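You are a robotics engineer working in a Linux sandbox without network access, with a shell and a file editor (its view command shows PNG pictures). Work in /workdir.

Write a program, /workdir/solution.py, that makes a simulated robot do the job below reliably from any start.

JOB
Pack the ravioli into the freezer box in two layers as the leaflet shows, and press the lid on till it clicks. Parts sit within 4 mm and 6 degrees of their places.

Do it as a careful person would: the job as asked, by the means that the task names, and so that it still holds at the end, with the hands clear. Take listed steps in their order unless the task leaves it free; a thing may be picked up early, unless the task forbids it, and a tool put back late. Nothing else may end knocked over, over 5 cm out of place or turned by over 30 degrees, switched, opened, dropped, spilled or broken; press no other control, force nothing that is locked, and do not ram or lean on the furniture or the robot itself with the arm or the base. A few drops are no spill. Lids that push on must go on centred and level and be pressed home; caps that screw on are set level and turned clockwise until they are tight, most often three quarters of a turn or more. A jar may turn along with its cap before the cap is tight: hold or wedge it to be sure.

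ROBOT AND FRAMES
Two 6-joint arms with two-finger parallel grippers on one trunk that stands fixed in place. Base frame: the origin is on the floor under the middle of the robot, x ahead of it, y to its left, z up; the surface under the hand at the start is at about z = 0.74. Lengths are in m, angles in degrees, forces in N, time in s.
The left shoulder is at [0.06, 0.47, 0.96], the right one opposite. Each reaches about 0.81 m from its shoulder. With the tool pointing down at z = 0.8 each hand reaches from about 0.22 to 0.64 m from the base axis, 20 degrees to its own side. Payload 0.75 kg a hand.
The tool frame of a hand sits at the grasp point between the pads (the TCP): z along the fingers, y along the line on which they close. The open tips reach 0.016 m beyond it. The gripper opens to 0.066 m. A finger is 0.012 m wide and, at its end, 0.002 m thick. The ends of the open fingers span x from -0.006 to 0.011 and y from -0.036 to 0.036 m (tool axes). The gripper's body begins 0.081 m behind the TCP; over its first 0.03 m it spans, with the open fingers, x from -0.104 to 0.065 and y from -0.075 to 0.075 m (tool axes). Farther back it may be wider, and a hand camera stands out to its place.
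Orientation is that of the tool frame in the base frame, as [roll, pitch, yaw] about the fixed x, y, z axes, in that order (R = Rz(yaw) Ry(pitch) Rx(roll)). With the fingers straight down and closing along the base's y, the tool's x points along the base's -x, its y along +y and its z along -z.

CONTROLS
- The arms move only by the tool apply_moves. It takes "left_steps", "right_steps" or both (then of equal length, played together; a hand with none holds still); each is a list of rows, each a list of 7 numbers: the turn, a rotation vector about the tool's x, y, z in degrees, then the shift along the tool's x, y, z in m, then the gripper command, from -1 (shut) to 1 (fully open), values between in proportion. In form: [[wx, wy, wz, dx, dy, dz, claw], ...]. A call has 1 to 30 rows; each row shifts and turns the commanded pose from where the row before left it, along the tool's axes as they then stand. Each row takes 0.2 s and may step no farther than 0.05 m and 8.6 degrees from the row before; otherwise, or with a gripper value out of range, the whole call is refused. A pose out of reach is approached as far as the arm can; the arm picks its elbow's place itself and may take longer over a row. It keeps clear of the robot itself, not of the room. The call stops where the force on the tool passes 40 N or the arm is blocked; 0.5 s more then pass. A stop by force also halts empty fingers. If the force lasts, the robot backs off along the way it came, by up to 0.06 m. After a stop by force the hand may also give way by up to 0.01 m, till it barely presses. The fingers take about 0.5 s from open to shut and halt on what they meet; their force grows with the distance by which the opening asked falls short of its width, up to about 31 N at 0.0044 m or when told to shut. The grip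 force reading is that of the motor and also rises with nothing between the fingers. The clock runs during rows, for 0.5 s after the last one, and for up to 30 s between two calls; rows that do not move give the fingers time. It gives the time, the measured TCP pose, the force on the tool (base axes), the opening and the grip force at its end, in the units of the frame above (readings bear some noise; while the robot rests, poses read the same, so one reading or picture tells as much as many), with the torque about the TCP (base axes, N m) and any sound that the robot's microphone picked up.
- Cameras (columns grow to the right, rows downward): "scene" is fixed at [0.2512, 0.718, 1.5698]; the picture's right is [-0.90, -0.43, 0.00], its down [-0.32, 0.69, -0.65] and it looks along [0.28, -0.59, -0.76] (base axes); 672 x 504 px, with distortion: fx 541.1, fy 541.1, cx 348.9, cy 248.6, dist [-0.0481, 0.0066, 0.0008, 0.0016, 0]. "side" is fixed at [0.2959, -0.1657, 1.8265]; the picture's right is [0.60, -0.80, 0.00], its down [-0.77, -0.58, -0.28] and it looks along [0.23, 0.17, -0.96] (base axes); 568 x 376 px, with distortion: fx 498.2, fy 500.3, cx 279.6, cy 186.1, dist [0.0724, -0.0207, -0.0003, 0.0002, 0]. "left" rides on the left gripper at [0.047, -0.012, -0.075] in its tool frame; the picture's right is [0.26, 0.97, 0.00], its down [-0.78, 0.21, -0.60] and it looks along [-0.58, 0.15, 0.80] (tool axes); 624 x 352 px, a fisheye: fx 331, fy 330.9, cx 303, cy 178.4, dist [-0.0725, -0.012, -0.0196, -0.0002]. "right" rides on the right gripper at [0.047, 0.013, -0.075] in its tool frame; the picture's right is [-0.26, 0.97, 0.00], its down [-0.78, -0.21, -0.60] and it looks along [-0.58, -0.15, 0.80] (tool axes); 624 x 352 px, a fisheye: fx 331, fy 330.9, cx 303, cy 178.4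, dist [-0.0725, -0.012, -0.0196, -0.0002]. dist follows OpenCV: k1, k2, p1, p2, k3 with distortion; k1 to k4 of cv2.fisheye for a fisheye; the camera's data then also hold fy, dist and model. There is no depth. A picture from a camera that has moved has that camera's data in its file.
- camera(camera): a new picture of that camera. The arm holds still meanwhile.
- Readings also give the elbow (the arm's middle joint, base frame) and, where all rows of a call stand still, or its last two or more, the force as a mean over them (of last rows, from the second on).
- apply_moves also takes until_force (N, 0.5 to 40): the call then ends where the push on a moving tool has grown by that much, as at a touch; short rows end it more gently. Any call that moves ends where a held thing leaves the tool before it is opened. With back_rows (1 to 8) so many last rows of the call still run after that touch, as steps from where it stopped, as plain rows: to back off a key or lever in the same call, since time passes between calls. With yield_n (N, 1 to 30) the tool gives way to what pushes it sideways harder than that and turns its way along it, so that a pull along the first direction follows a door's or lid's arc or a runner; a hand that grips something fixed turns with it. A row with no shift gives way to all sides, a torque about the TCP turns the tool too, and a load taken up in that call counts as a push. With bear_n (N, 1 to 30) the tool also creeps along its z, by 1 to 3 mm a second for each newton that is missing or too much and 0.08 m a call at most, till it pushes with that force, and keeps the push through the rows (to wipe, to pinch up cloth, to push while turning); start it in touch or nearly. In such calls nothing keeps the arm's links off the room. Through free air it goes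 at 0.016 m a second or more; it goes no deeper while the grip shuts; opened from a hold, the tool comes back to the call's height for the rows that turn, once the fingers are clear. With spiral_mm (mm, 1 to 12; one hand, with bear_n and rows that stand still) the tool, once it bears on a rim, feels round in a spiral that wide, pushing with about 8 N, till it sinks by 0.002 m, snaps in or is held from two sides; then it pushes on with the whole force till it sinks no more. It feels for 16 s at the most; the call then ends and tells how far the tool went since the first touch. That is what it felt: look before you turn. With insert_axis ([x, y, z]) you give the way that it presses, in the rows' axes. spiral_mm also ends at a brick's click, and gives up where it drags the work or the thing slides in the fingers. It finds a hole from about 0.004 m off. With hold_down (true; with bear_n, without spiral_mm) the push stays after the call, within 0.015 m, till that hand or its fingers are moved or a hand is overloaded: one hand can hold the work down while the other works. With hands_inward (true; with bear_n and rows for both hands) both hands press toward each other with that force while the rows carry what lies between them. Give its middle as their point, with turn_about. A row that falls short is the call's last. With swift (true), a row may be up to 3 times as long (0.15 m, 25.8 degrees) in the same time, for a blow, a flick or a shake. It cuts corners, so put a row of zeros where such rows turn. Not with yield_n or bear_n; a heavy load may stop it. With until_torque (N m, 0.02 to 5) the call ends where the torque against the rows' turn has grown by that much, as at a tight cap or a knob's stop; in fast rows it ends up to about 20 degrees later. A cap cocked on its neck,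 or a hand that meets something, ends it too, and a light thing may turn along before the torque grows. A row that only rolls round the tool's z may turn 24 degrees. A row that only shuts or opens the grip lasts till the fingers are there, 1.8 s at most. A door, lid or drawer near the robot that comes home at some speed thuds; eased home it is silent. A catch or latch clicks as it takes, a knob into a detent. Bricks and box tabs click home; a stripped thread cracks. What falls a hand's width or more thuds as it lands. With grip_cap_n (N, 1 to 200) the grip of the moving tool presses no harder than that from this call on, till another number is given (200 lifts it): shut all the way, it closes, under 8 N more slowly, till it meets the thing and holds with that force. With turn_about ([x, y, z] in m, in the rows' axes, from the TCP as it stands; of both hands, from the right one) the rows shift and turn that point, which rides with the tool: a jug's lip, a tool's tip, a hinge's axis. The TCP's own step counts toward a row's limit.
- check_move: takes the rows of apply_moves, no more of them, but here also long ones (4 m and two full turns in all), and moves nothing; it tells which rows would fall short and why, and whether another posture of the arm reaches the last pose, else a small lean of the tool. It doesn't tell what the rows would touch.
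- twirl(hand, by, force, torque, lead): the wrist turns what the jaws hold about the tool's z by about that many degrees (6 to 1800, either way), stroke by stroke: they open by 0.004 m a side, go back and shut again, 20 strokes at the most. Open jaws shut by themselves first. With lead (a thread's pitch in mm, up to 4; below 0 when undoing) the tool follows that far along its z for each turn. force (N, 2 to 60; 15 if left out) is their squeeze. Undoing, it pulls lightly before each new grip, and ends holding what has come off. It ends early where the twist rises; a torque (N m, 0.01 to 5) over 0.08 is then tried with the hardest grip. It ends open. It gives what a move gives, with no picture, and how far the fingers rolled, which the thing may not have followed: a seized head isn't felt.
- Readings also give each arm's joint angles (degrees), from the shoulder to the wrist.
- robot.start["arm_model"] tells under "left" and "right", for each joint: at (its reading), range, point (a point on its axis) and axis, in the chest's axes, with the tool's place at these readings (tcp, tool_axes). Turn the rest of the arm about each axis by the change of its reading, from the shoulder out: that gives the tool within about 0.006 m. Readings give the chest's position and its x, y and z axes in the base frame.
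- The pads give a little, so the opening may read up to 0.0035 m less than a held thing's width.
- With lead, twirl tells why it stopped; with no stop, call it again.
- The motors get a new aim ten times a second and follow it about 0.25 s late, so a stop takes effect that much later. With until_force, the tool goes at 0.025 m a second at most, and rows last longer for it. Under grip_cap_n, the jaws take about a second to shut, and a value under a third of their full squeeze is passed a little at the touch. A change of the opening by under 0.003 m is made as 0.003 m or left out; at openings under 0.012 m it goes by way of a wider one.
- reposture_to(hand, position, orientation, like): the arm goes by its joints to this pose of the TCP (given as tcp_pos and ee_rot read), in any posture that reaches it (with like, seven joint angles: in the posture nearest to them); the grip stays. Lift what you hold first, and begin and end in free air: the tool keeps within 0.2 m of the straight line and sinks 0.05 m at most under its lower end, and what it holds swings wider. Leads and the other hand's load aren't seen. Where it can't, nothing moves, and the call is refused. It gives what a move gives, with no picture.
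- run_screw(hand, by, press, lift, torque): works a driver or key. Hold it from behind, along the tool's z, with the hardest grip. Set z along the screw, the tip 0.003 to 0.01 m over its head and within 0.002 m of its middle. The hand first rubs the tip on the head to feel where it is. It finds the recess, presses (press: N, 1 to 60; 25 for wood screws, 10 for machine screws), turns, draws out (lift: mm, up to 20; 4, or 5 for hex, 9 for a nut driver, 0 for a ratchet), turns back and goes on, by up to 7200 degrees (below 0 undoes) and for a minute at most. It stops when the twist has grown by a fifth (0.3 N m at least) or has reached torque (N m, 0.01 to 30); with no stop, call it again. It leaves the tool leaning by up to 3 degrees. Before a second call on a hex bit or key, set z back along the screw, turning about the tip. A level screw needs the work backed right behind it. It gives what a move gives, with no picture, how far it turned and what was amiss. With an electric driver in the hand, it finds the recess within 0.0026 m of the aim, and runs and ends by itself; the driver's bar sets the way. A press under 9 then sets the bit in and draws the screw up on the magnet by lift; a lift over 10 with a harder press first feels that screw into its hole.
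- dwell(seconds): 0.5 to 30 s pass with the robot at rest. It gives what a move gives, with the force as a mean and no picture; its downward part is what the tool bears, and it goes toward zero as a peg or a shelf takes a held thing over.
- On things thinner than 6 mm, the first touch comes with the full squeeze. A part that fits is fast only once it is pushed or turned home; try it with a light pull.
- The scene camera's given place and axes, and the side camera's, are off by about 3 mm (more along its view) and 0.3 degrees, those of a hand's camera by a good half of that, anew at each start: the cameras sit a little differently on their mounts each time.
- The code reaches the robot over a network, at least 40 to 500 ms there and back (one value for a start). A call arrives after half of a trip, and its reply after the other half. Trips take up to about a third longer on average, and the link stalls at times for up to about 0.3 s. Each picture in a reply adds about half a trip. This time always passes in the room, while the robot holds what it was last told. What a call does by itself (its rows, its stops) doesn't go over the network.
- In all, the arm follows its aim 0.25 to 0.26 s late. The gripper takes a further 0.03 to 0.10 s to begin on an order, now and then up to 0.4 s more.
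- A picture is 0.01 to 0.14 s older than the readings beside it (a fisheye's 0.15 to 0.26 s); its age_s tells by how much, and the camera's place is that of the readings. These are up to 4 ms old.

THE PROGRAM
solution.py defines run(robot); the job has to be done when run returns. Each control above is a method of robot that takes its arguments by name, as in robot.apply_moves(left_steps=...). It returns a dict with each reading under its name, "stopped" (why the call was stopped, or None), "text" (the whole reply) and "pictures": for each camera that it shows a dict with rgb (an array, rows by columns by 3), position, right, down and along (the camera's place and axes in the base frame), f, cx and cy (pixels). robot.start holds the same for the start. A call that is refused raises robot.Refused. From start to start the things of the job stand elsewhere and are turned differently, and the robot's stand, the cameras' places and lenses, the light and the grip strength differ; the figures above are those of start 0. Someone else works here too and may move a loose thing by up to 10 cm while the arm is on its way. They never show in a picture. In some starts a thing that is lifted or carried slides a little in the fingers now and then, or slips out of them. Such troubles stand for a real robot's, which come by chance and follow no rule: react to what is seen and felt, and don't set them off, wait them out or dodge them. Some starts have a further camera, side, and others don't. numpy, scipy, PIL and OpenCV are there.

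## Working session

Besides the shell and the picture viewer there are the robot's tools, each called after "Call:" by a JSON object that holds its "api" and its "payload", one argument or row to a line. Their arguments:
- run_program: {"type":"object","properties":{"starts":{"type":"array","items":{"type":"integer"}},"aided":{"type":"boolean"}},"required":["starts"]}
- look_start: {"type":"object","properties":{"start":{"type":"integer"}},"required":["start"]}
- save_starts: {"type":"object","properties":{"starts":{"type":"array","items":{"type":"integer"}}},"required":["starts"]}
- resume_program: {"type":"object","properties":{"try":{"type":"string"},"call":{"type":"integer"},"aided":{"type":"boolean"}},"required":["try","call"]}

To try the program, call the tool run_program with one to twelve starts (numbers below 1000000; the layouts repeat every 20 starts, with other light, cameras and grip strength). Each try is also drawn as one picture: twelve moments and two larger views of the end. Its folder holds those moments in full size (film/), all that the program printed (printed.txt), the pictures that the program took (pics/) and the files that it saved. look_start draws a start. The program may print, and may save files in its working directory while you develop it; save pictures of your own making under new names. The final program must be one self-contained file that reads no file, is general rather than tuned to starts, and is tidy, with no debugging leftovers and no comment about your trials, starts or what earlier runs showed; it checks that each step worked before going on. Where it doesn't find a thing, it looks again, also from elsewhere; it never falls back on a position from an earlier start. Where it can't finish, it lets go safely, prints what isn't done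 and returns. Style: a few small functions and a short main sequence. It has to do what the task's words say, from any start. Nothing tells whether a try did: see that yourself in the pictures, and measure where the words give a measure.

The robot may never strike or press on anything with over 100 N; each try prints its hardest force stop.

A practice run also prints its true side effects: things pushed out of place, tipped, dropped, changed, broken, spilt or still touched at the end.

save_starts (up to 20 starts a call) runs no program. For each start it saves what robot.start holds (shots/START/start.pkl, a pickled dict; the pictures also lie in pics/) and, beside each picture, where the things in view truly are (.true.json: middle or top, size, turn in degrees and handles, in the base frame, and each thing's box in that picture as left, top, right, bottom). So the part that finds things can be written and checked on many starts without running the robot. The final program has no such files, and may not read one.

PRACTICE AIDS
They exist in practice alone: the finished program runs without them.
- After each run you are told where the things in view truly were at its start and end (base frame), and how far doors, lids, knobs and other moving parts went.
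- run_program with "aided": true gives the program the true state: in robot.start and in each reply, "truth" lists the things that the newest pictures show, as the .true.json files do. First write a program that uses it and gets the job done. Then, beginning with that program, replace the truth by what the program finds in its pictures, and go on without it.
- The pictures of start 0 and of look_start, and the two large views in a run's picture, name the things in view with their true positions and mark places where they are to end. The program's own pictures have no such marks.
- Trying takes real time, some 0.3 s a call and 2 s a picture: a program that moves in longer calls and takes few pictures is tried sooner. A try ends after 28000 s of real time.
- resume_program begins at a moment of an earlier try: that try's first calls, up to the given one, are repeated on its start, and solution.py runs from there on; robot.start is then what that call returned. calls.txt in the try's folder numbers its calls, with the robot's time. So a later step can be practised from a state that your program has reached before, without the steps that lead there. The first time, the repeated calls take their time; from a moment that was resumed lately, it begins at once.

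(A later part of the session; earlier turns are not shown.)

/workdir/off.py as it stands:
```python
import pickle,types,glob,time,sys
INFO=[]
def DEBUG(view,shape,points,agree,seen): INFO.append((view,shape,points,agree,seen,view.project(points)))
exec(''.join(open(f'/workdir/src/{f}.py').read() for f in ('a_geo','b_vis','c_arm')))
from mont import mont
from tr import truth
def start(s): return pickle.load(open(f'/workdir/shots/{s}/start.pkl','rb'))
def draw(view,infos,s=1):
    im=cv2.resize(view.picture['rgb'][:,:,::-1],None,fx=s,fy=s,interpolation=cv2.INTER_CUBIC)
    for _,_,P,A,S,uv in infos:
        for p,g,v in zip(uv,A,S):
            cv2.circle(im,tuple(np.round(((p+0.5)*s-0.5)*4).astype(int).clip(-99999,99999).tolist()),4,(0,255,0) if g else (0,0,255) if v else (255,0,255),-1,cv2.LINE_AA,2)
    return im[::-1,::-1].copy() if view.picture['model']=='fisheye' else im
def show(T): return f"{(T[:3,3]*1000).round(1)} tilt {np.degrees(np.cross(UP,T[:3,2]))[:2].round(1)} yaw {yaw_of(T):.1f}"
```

```bash
cd /workdir && cat src/e_job.py e.py dev.py mk.sh ov.py; ls runs
```

```text
# ---------------------------------------------------------------- the steps of the job

FLOOR, SHELF_REST, SHELF_FLOOR, RIM = 0.004, 0.026, 0.028, 0.054  # heights in the box


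def park_lid(arm, lid):
    """Lay the lid on the table beside the board, which frees the wood in front of the right arm."""
    find(arm, lid)
    rests = [arm.board @ frame((-0.03, -0.545, TABLE_Z - BOARD_Z), yaw) for yaw in (0, 180)]
    grasp, rest = easiest(arm, [(cost, [lid.pose @ grasp, rest @ grasp], (grasp, rest))
                                for (cost, grasp), rest in product(rib_grasps(0.014), rests)])
    pick(arm, lid, grasp, 0.014)
    set_down(arm, rest)


def bring_box(arm, box):
    """Carry the box by a wall to where the right hand reaches all of its cells."""
    find(arm, box)
    goals = [arm.board @ frame((0.072, -0.295, 0), yaw) for yaw in (90, 270)]
    grasps = [(0.3 * cost + abs(grasp[0, 3]) / 0.06, frame(yaw=wall) @ frame((0, half, 0)) @ grasp)
              for wall, half, most in ((0, 0.065, 0.06), (180, 0.065, 0.06), (90, 0.095, 0.035), (270, 0.095, 0.035))
              for cost, grasp in rib_grasps(0.034, np.linspace(-most, most, 5))]
    grasp, goal = easiest(arm, [(cost + abs(wrap(yaw_of(goal) - yaw_of(box.pose))) / 180,
                                 [box.pose @ grasp, goal @ grasp], (grasp, goal))
                                for (cost, grasp), goal in product(grasps, goals)])
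    pick(arm, box, grasp, 0.0025)
    set_down(arm, goal, 0.04)
    find(arm, box)


def outside(box):
    return lambda pose: (abs(apply(inv(box.pose), pose[:3, 3])) > BOX.size / 2 + 0.01)[:2].any()


def take_for(arm, box, thing, grasps, place, width):
    """Pick a thing up so that the hand also reaches its place in the box. Gives that place, either way round."""
    places = [place @ frame(yaw=yaw) for yaw in (0, 180)]
    grasp, place = easiest(arm, [(cost, [thing.pose @ grasp, box.pose @ place @ grasp], (grasp, place))
                                 for (cost, grasp), place in product(grasps, places)])
    pick(arm, thing, grasp, width)
    arm.move(raised(arm.pose, 0.03), speed=0.04)
    look(arm)
    return place


def fit_divider(arm, box, divider, slot):
    """Lower a divider slantwise into the box, turn it in line with its guides, and slide it down them."""
    divider.put(divider.pose)
    find(arm, divider, -15, 0.13, outside(box))
    slot = take_for(arm, box, divider, rib_grasps(0.011, (0,) if divider.shape is LONG else (-0.015, 0.018)), slot, 0.003)
    slant = frame(yaw=18 if divider.shape is LONG else 24)

    def aim(height, change=np.eye(4)):
        return raised(slot @ change, height) @ inv(arm.held)

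    back = -0.06 * np.cross(aim(0)[:3, 1], UP)
    approach(arm, box, frame(back) @ aim(0.07))
    approach(arm, box, aim(0.06, slant))
    arm.ease(box.pose @ aim(0.055, slant), 0.002)
    arm.move(box.pose @ aim(0.034, slant), box.pose @ aim(0.032), speed=0.04)
    look_at(arm, box)
    arm.ease(box.pose @ aim(0.026))
    arm.move(box.pose @ aim(0), speed=0.02)
    look_at(arm, box)
    print("seated", show(inv(slot) @ inv(box.pose) @ arm.pose @ arm.held))
    let_go(arm, 0.012, 0.07)
    look_at(arm, box)


def dome_grasps(pose, leans):
    """Poses of the hand on a raviolo, in the base frame."""
    return [hand_at(pose[:3, 3] + UP * 0.005, heading, lean) for heading, lean in product(range(0, 360, 10), leans)]


def release_pose(arm, place, heading, lean):
    """Cost and pose of the hand that has the lowest edge of the held raviolo at the height of a place."""
    hand = hand_at((0, 0, 0), heading, lean)
    tilt = norm((hand @ arm.held)[:2, 2])
    return 6 * tilt, frame(place - (hand @ arm.held)[:3, 3] + UP * 0.023 * tilt) @ hand


def ferry(arm, shape, relay):
    """Bring a raviolo from the left half of the board to the place that both hands reach."""
    area = arm.board @ frame((0.03, 0.31, 0))
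    raviolo = Thing(arm, shape, area)
    find(arm, raviolo, 0, 0.3, lambda pose: (abs(apply(inv(area), pose[:3, 3]))[:2] < (0.3, 0.34)).all())
    approach(arm, raviolo, inv(upright(raviolo.pose)) @ hand_at(raviolo.pose[:3, 3] + UP * 0.08, bearing(raviolo.pose[:3, 3] - arm.shoulder), 30) @ frame((0.02, 0, 0)))

    def cost(grasp):  # at the board's edge, both fingers should be equally far from it
        depths = np.clip([inset(arm, grasp @ frame((0, side, 0))) for side in (-0.035, 0.035)], -0.02, 0.02)
        return abs(depths[0] - depths[1]) / 0.01 + abs(grasp[2, 0] + 0.3) / 0.3 + abs(arm.twist(grasp)) / 90

    grasp = easiest(arm, [(cost(grasp), [grasp], grasp) for grasp in dome_grasps(raviolo.pose, range(0, 31, 5))])
    pick(arm, raviolo, inv(upright(raviolo.pose)) @ grasp, 0.034, 3)
    arm.move(raised(arm.pose, 0.03), speed=0.04)
    look(arm)
    options = [release_pose(arm, relay + UP * 0.001, bearing(relay - arm.shoulder) + swing, lean)
               for swing, lean in product((-15, 0, 15), range(0, 36, 3))]
    goal = easiest(arm, [(cost, [goal], goal) for cost, goal in options])
    arm.travel(raised(goal, 0.02))
    arm.move(goal, speed=0.04)
    let_go(arm, 0.015, 0.04)
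    survey(arm, area, 0, 0.23)


def lay_raviolo(arm, box, raviolo, cell):
    """Put a raviolo into a cell, with the hand leaning away from the walls."""
    grasp = easiest(arm, [(0, [grasp], grasp) for grasp in dome_grasps(raviolo.pose, [-17])])
    pick(arm, raviolo, inv(upright(raviolo.pose)) @ grasp, 0.034, 3)
    arm.move(raised(arm.pose, 0.03), speed=0.04)
    look(arm)
    inward = bearing(-np.sign(cell))
    drop = 0.004 if cell[2] < SHELF_REST else 0.001
    swings = range(-9, 10, 3) if cell[0] else range(-30, 31, 5)
    heading = easiest(arm, [(abs(swing) / 30, [box.pose @ hand_at(cell, inward + swing, -17)], inward + swing) for swing in swings])

    def aim(height):
        return release_pose(arm, cell + UP * height, heading, -17)[1]

    approach(arm, box, aim(0.062 - cell[2]))
    arm.move(box.pose @ aim(drop + 0.02), speed=0.04)
    arm.ease(box.pose @ aim(drop), tries=2)
    print("at", show(frame(-cell) @ inv(box.pose) @ arm.pose @ arm.held))
    let_go(arm, 0.005, 0.065)
    look_at(arm, box)
    raviolo.put(raviolo.pose, BOARD_Z + cell[2])
    look_at(arm, raviolo)
    print("laid", show(frame(-cell) @ inv(box.pose) @ raviolo.pose))


def inbox():
    T=_Dev.truth or []; B=[t for t in T if t['name']=='freezer box']
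    if not B: return
    b=frame(np.array(B[0]['centre'])-UP*0.027,B[0]['yaw'])
    for t in T:
        p=apply(inv(b),t['centre'])
        if (abs(p[:2])<(0.1,0.07)).all() and t is not B[0]: note('   INBOX',t['name'],(p*1000).round(1),'tilt',t['tilt'])
def run(robot):
    board=find_board(robot)
    L,R=Arm(robot,'left',board),Arm(robot,'right',board)
    survey(L,board@frame((0.03,0.31,0)),0,0.23)
    lid=Thing(R,LID,board@frame((0.06,-0.26,0),90)); box=Thing(R,BOX,board@frame((0.04,0,0),90))
    def retry(f,*a):
        for k in range(3):
            try: return f(*a)
            except Trouble as t:
                say('TROUBLE',t); let_go(a[0])
    retry(park_lid,R,lid); mark('lid parked')
    retry(bring_box,R,box); mark('box brought')
    fit_divider(R,box,Thing(R,LONG,R.board@frame((-0.125,0,0),90)),frame((0,0,FLOOR))); mark('long')
    fit_divider(R,box,Thing(R,SHORT,R.board@frame((-0.08,-0.078,0),90)),frame((-0.031,0,FLOOR),90)); mark('short1')
    fit_divider(R,box,Thing(R,SHORT,R.board@frame((-0.08,0.078,0),90)),frame((0.031,0,FLOOR),90)); mark('short2'); inbox()
    spots=[apply(board,p) for p in((-0.125,0,0),(-0.08,-0.078,0),(-0.08,0.078,0))]
    relay=min(spots,key=lambda p:max(norm(p-a.shoulder) for a in(L,R)))
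    for x,y in product((-0.062,0,0.062),(-0.032,0.032)):
        retry(ferry,L,RAVIOLI['orange'],relay); mark('ferried')
        lay_raviolo(R,box,Thing(R,RAVIOLI['orange'],frame(relay)),np.array([x,y,FLOOR])); mark('laid')
    find(R,box); inbox()
    shelf=Thing(R,SHELF,board@frame((-0.07,-0.26,0),90)); find(R,shelf,0,0.12,outside(box))
    place=take_for(R,box,shelf,rib_grasps(0.011),frame((0,0,SHELF_REST)),0.004); mark('shelf held')
    for d in((0,0.06,0.04),(0,0.1,0.06),(0,0.15,0.09),(-0.07,0.1,0.06),(0.07,0.1,0.06),(0,-0.08,0.05)):
        g=box.pose@frame(d)@place@inv(R.held)
        if R.strain(g)<1: R.travel(g); look_at(R,box)


# ======================= dev wrapper
import pickle as _pk, time as _time, traceback as _tb, builtins as _bi
np.set_printoptions(suppress=True,linewidth=200)
class _Dev:
    n=0; truth=None; log=[]; k=0; pic_call=0; clock=0; out=[]; arm=None
def show(T): return "None" if T is None else f"{(T[:3,3]*1000).round(1)} t{np.degrees(np.cross(UP,T[:3,2]))[:2].round(1)} y{yaw_of(T):.1f}"
def showh(T): return f"{(T[:3,3]*1000).round(1)} hd {heading_of(T):.1f} lean {np.degrees(np.arcsin(-T[2,0])):.1f} roll {np.degrees(np.arcsin(T[2,1])):.1f}"
def note(*a): _Dev.out.append(' '.join(str(x) for x in a))
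def say(*a): note(*a); _bi.print(f'[{_Dev.n}]',*a)
print=say
def mark(s): note(f'== {s} call {_Dev.n} clock {_Dev.clock}')
_fit=fit
def fit(view,shape,guess,prior):
    F=_fit(view,shape,guess,prior); T,sc=F[:2]
    _Dev.log.append(dict(call=_Dev.pic_call,cam={k:v for k,v in view.picture.items() if k!='rgb'},pose=view.pose.copy(),shape=shape.name,guess=guess,prior=prior,T=T,sc=sc,truth=_Dev.truth,hidden=getattr(view,'hidden',[])[:]))
    if view.pose[2,3]<0.3: note(f"   hand#{_Dev.pic_call} {shape.name} sc {sc:.2f} d{((T-guess)[:3,3]*1000).round(1)} r{np.degrees(rotvec(T[:3,:3]@guess[:3,:3].T)).round(1)}")
    return F
_hide=View.hide
def _hd(s,shape,pose): s.hidden=getattr(s,'hidden',[])+[(shape.name,pose)]; return _hide(s,shape,pose)
View.hide=_hd
_spot=Thing.spot
def _sp(s,view,*a,**k):
    n=len(_Dev.log); ok=_spot(s,view,*a,**k); E=_Dev.log[n:]; tr=''; T=s.pose
    C=[t for t in _Dev.truth or [] if s.shape.name in t['name']]
    if C:
        t=min(C,key=lambda t:norm(np.array(t['centre'][:2])-T[:2,3])); tr=f"TRUE {(np.array(t['centre'])*1000).round().astype(int)} y{t['yaw']:.0f} t{t['tilt']}"
    b=min(E,key=lambda e:norm(e['T'][:2,3]-T[:2,3])); 
    for e in E: e['chosen']=e is b
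    note(f"   spot#{_Dev.pic_call} {s.shape.name} {'' if ok else 'NOT SEEN'} {show(T)} {[round(float(e['sc']),2) for e in E]} inn{((b['T']-E[0]['guess'])[:3,3]*1000).round(1)} {tr}"+(f" E{np.degrees(s.arm.errors[:6]).round(1)}" if s.shape.broad else ''))
    return ok
Thing.spot=_sp
class _Proxy:
    def __init__(s,r): s._r=r; s.start=r.start; s.Refused=r.Refused; _Dev.truth=r.start.get('truth')
    def __getattr__(s,name):
        f=getattr(s._r,name)
        def call(*a,**k):
            r=f(*a,**k); _Dev.n+=1; _Dev.clock=r.get('clock',_Dev.clock)
            if name=='camera': _Dev.pic_call=_Dev.n; _Dev.truth=r.get('truth'); cv2.imwrite(f'p{_Dev.n:04d}.png',list(r['pictures'].values())[0]['rgb'][:,:,::-1])
            if r.get('stopped'): say(f"   !! call {_Dev.n} stopped: {r['stopped']}")
            for key in r:
                if 'sound' in key or 'heard' in key: say(f"   !! call {_Dev.n} {key}: {r[key]}")
            if any(w in r.get('text','').lower() for w in('sound','microphone','heard','click','thud')): note(f"   !! call {_Dev.n} text:",[l for l in r['text'].split('\n') if any(w in l.lower() for w in('sound','microphone','heard','click','thud'))])
            return r
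        return call
_grip=Arm.grip
def _gr(s,w,**k):
    r=_grip(s,w,**k); note(f"   grip#{_Dev.n} {s.side} {w:.4f} {k} -> w {s.width} F {s.reply[s.side+'_gripper_force']} at {showh(s.pose)}"); return r
Arm.grip=_gr
_move=Arm.move
def _mv(s,*g,**k):
    r=_move(s,*g,**k); note(f"      mv#{_Dev.n} {s.side[0]} to {showh(g[-1])} off {((s.pose-g[-1])[:3,3]*1000).round(1)} r{np.degrees(rotvec(s.pose[:3,:3]@g[-1][:3,:3].T)).round(1)} F{s.reply[s.side+'_force']} st {s.strain(g[-1]):.2f}"); return r
Arm.move=_mv
def tell(*names):
    for t in _Dev.truth or []:
        if any(n in t['name'] for n in names): note('   TRUE',t['name'],t['centre'],t['yaw'],'tilt',t['tilt'])
_run=run
def run(robot):
    try: _run(_Proxy(robot))
    except Exception: say(_tb.format_exc()[-700:])
    finally: _pk.dump(_Dev.log,open('log.pkl','wb')); say('END clock',_Dev.clock); open('dev.txt','w').write('\n'.join(_Dev.out)+'\n')
#!/bin/sh
cd /workdir; cat src/a_geo.py src/b_vis.py src/c_arm.py src/d_skill.py src/e_job.py "$@" dev.py > solution.py; python3 -m py_compile solution.py
"""ov.py RUN call call ...: overlay of the logged fits"""
from off import *
SH={s.name:s for s in list(globals().values())+list(RAVIOLI.values()) if isinstance(s,Shape)}
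def rundir(r): return sorted(glob.glob(f'/workdir/runs/{r}*'))[-1]
def load(run):
    return pickle.load(open(rundir(run)+'/log.pkl','rb'))
def picfile(run,call):
    return f'{rundir(run)}/pics/000_scene.png' if call==0 else f'{rundir(run)}/p{call:04d}.png'
def view_of(run,e):
    v=View(dict(e['cam'],rgb=cv2.imread(picfile(run,e['call']))[:,:,::-1].copy()),e['pose'])
    for n,p in e.get('hidden',[]): v.hide(SH[n],p)
    return v
def info(v,shape,T):
    P,ac,st,seen=edges(v,shape,T,3); return (v,shape,P,st[:,4:9].max(1)>0.3,seen,v.project(P))
if __name__=='__main__':
    run=sys.argv[1]; L=load(run); ims=[]; calls=[a for a in sys.argv[2:] if not a.startswith('x')]; sc=float(([a[1:] for a in sys.argv[2:] if a.startswith('x')] or [1])[0])
    allc=sorted(int(f[-8:-4]) for f in glob.glob(rundir(run)+'/p[0-9]*.png')); sel=[]
    for c in calls: lo,hi=(c.split('-')*2)[:2] if '-' in c else (c,c); sel+=[x for x in sorted(set(allc)) if int(lo)<=x<=int(hi)]
    for c in sel:
        E=[e for e in L if e['call']==c]
        if not E: im=cv2.imread(picfile(run,c)); im=im[::-1,::-1].copy() if im.shape[0]==352 else im; im=cv2.resize(im,None,fx=max(sc,1),fy=max(sc,1))
        else:
            best={}
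            for e in E:
                key=e['shape']
                if key not in best or (e.get('chosen',0),e['sc'])>(best[key].get('chosen',0),best[key]['sc']): best[key]=e
            im=draw(view_of(run,E[-1]),[info(view_of(run,e),SH[e['shape']],e['T']) for e in best.values()],max(sc,1))
        cv2.putText(im,str(c),(4,18),0,0.6,(0,255,255),2); ims.append(im)
    mont(ims,'/workdir/v/a.png',min(len(ims),max(1,int(3.05/sc))),min(sc,1))
002_start0
003_start0
004_start0
004_start12
005_start0
005_start3
006_start3
007_start0
007_start6
008_start0
008_start6
009_start0
009_start5
010_start25
010_start29
010_start47
011_start0
011_start5
012_start0
012_start5
```

```bash
cd /workdir && grep -n "" runs/012_start5/dev.txt | sed -n '/short2/,$p' | cut -c1-230 | head -70; python3 ov.py 012_start5 120-161
```

```text
158:== short2 call 123 clock 196.8
159:   INBOX long divider [ 1.  0. 15.] tilt 0
160:   INBOX short divider [32.   0.1 15. ] tilt 0
161:   INBOX short divider [-30.  -0.  15.] tilt 0
162:      mv#124 l to [374.2 304.4 959. ] hd -27.8 lean -0.0 roll 0.0 off [ 1.5 -0.1 -0.8] r[ 0.4  0.3 -0.1] F[-2.8, 1.5, -0.7] st 0.00
163:   spot#125 orange raviolo  [470.8 269.8 752. ] t[0. 0.] y0.1 [1.0, 1.0, 1.0, 1.0, 0.8, 0.95, 0.7] inn[15.5 30.1 -4.8] TRUE [474 274 761] y-66 t0
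164:      mv#126 l to [455.2 277.4 822. ] hd -26.0 lean 30.0 roll 0.0 off [-0.3  1.8  0.4] r[0.  0.1 0.3] F[0.5, 0.1, 1.2] st 0.00
165:   spot#127 orange raviolo  [476.9 262.9 752. ] t[0. 0.] y0.1 [0.96, 0.96, 0.96] inn[ 2.3 -5.6 -2. ] TRUE [474 274 761] y-66 t0
166:      mv#128 l to [476.9 262.9 812. ] hd -30.0 lean 15.0 roll 0.0 off [ 1.6 -0.2  0.6] r[-0.3 -0.1 -0.3] F[-2.9, 1.6, 0.7] st 0.00
167:   spot#129 orange raviolo  [476.5 261.9 752. ] t[0. 0.] y0.2 [0.94, 0.94, 0.94, 0.93] inn[0.  0.8 0.7] TRUE [474 274 761] y-66 t0
168:      mv#130 l to [476.5 261.9 775. ] hd -29.9 lean 15.0 roll 0.0 off [-0.5 -0.1 -1.4] r[-0.2  0.3  0.1] F[-0.1, 0.1, 1.8] st 0.00
169:   spot#131 orange raviolo  [476.7 261.7 752. ] t[0. 0.] y0.0 [1.0, 1.0, 1.0] inn[-0.1  0.1  0.4] TRUE [474 274 761] y-66 t0
170:      mv#132 l to [476.7 261.7 757. ] hd -30.1 lean 15.0 roll 0.0 off [ 0.7 -0.5 -0.3] r[-0.1 -0.1  0.1] F[0.1, 0.1, 0.6] st 0.00
171:   grip#133 left 0.0000 {'grip_cap_n': 3} -> w 0.044 F 3.7 at [477.2 260.8 755.9] hd -30.1 lean 15.4 roll 0.1
172:TROUBLE the orange raviolo was not gripped
173:   grip#134 left 0.0640 {} -> w 0.064 F 0.0 at [477.1 261.  755.7] hd -30.4 lean 15.5 roll 0.2
174:      mv#135 l to [477.1 261.  815.7] hd -30.4 lean 15.5 roll 0.2 off [ 0.7 -0.6  3. ] r[-0.1  0.   0.4] F[0.6, 0.2, -2.5] st 0.00
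175:   grip#136 left 0.0660 {} -> w 0.064 F 0.1 at [477.9 260.3 819.1] hd -30.0 lean 15.6 roll 0.2
176:      mv#137 l to [374.2 304.4 959. ] hd -27.8 lean -0.0 roll 0.0 off [0.2 1.  3.3] r[-0.1 -0.5  0. ] F[0.6, -0.3, -2.0] st 0.00
177:   spot#138 orange raviolo  [474.9 260.2 752. ] t[0. 0.] y-0.1 [1.0, 1.0, 1.0, 1.0, 0.91, 0.76, 0.77] inn[16.5  2.1 -0.1] TRUE [474 274 761] y-63 t0
178:      mv#139 l to [459.5 268.  822. ] hd -26.8 lean 30.0 roll 0.0 off [-4.4 -2.2 -5.9] r[0.1 1.  0. ] F[0.5, -0.8, 1.3] st 0.00
179:   spot#140 orange raviolo  [475.5 259.9 751.9] t[0. 0.] y0.1 [1.0, 1.0, 1.0] inn[ 0.7 -0.1 -0.3] TRUE [474 274 761] y-63 t0
180:      mv#141 l to [475.5 259.9 811.9] hd -30.0 lean 15.0 roll 0.0 off [4.1 0.9 1. ] r[ 0.  -0.5 -0.2] F[-3.5, 2.0, 1.2] st 0.00
181:   spot#142 orange raviolo  [475.3 260.  752. ] t[0. 0.] y0.4 [0.91, 0.92, 0.92] inn[-0.1  0.3  0.2] TRUE [474 274 761] y-63 t0
182:      mv#143 l to [475.3 260.  775. ] hd -29.7 lean 15.0 roll 0.0 off [-1.4  0.3 -0.8] r[-0.3  0.1  0.5] F[0.5, 0.2, 2.1] st 0.00
183:   spot#144 orange raviolo  [475.5 259.8 752. ] t[0. 0.] y0.7 [1.0, 1.0, 1.0] inn[0.1 0.  0.1] TRUE [474 274 761] y-63 t0
184:      mv#145 l to [475.5 259.8 757. ] hd -29.4 lean 15.0 roll 0.0 off [ 3.2 -1.7  2.3] r[-0.3 -0.3 -0. ] F[-2.6, 0.9, 1.7] st 0.00
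185:      mv#146 l to [475.5 259.8 757. ] hd -29.4 lean 15.0 roll 0.0 off [ 0.6 -1.   0.3] r[ 0.2 -0.1  0. ] F[0.6, 0.2, 1.0] st 0.00
186:   grip#147 left 0.0000 {'grip_cap_n': 3} -> w 0.044 F 2.9 at [474.3 259.4 756.3] hd -29.8 lean 14.7 roll 0.3
187:TROUBLE the orange raviolo was not gripped
188:   grip#148 left 0.0640 {} -> w 0.064 F 0.0 at [474.2 259.4 756.2] hd -29.8 lean 14.7 roll 0.3
189:      mv#149 l to [474.2 259.4 816.2] hd -29.8 lean 14.7 roll 0.3 off [ 2.  -1.4  2.1] r[-0.1 -0.2 -0.1] F[-0.6, 0.1, -3.1] st 0.00
190:   grip#150 left 0.0660 {} -> w 0.064 F 0.1 at [476.2 257.9 818.7] hd -29.8 lean 14.9 roll 0.4
191:      mv#151 l to [374.2 304.4 959. ] hd -27.8 lean -0.0 roll 0.0 off [-2.2  0.6  0.8] r[-0.5 -0.2  0.4] F[0.7, 0.0, -3.3] st 0.00
192:   spot#152 orange raviolo  [474.  258.2 752. ] t[0. 0.] y-0.1 [1.0, 1.0, 1.0, 1.0, 0.88, 0.77, 0.77] inn[15.2 -0.4 -0.1] TRUE [474 273 761] y-62 t0
193:      mv#153 l to [458.6 266.1 822. ] hd -27.1 lean 30.0 roll 0.0 off [-1.2  1.4 -3. ] r[ 0.4  0.5 -0.3] F[-0.2, -0.1, 1.1] st 0.00
194:   spot#154 orange raviolo  [474.6 258.3 751.9] t[0. 0.] y-0.3 [1.0, 1.0, 1.0, 1.0] inn[ 0.6  0.3 -0.3] TRUE [474 273 761] y-62 t0
195:      mv#155 l to [474.6 258.3 811.9] hd -30.0 lean 15.0 roll 0.0 off [ 1.6 -1.6  1. ] r[-0.  -0.2 -0.2] F[-4.1, 1.5, 0.6] st 0.00
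196:   spot#156 orange raviolo  [474.9 258.1 751.9] t[0. 0.] y0.0 [0.94, 0.94, 0.94] inn[0.3 0.1 0.2] TRUE [474 273 761] y-62 t0
197:      mv#157 l to [474.9 258.1 774.9] hd -29.7 lean 15.0 roll 0.0 off [-1.1  0.5 -0.2] r[-0.1  0.1  0.3] F[0.7, 0.2, 2.0] st 0.00
198:   spot#158 orange raviolo  [474.6 258.2 752. ] t[0. 0.] y0.4 [1.0, 1.0, 1.0] inn[-0.3  0.1  0.1] TRUE [474 273 761] y-62 t0
199:      mv#159 l to [474.6 258.2 757. ] hd -29.3 lean 15.0 roll 0.0 off [ 3.1 -1.   2. ] r[-0.1 -0.3 -0.1] F[-2.5, 1.2, 1.5] st 0.00
200:      mv#160 l to [474.6 258.2 757. ] hd -29.3 lean 15.0 roll 0.0 off [ 0.1  0.7 -1. ] r[ 0.  -0.1  0. ] F[1.8, -0.4, 0.9] st 0.00
201:   grip#161 left 0.0000 {'grip_cap_n': 3} -> w 0.044 F 3.7 at [474.4 259.  755.4] hd -29.2 lean 15.0 roll 0.1
202:TROUBLE the orange raviolo was not gripped
203:   grip#162 left 0.0640 {} -> w 0.064 F 0.0 at [474.3 259.  755.3] hd -29.2 lean 15.0 roll 0.1
204:      mv#163 l to [474.3 259.  815.3] hd -29.2 lean 15.0 roll 0.1 off [ 0.6 -0.6  1. ] r[ 0.   0.2 -0.1] F[0.0, -0.6, -3.0] st 0.00
205:   grip#164 left 0.0660 {} -> w 0.064 F 0.0 at [475.  258.2 816.7] hd -29.3 lean 14.9 roll 0.0
206:== ferried call 164 clock 254.1
207:      mv#165 r to [304.5 -50.5 812. ] hd 0.0 lean -17.0 roll 0.0 off [ 2.3 -1.3 -4.8] r[-0.6 -0.7 -0. ] F[0.5, 0.4, 1.4] st 0.00
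208:   spot#166 orange raviolo NOT SEEN [304.5 -50.5 752. ] t[0. 0.] y0.0 [0.0, 0.0] inn[0. 0. 0.] TRUE [557  93 761] y72 t0
209:tion.py", line 786, in run
210:    lay_raviolo(R,box,Thing(R,RAVIOLI['orange'],frame(relay)),np.array([x,y,FLOOR])); mark('laid')
211:    ~~~~~~~~~~~^^^^^^^^^^^^^^^^^^^^^^^^^^^^^^^^^^^^^^^^^^^^^^^^^^^^^^^^^^^^^^^^^^^^^
212:  File "solution.py", line 738, in lay_raviolo
213:    pick(arm, raviolo, inv(upright(raviolo.pose)) @ grasp, 0.034, 3)
214:    ~~~~^^^^^^^^^^^^^^^^^^^^^^^^^^^^^^^^^^^^^^^^^^^^^^^^^^^^^^^^^^^^
215:  File "solution.py", line 600, in pick
216:    approach(arm, thing, raised(grasp, height))
217:    ~~~~~~~~^^^^^^^^^^^^^^^^^^^^^^^^^^^^^^^^^^^
218:  File "solution.py", line 580, in approach
219:    raise Trouble(f"the {thing.shape.name} is not where it was")
220:<run_path>.Trouble: the orange raviolo is not where it was
221:
222:END clock 258.2
```

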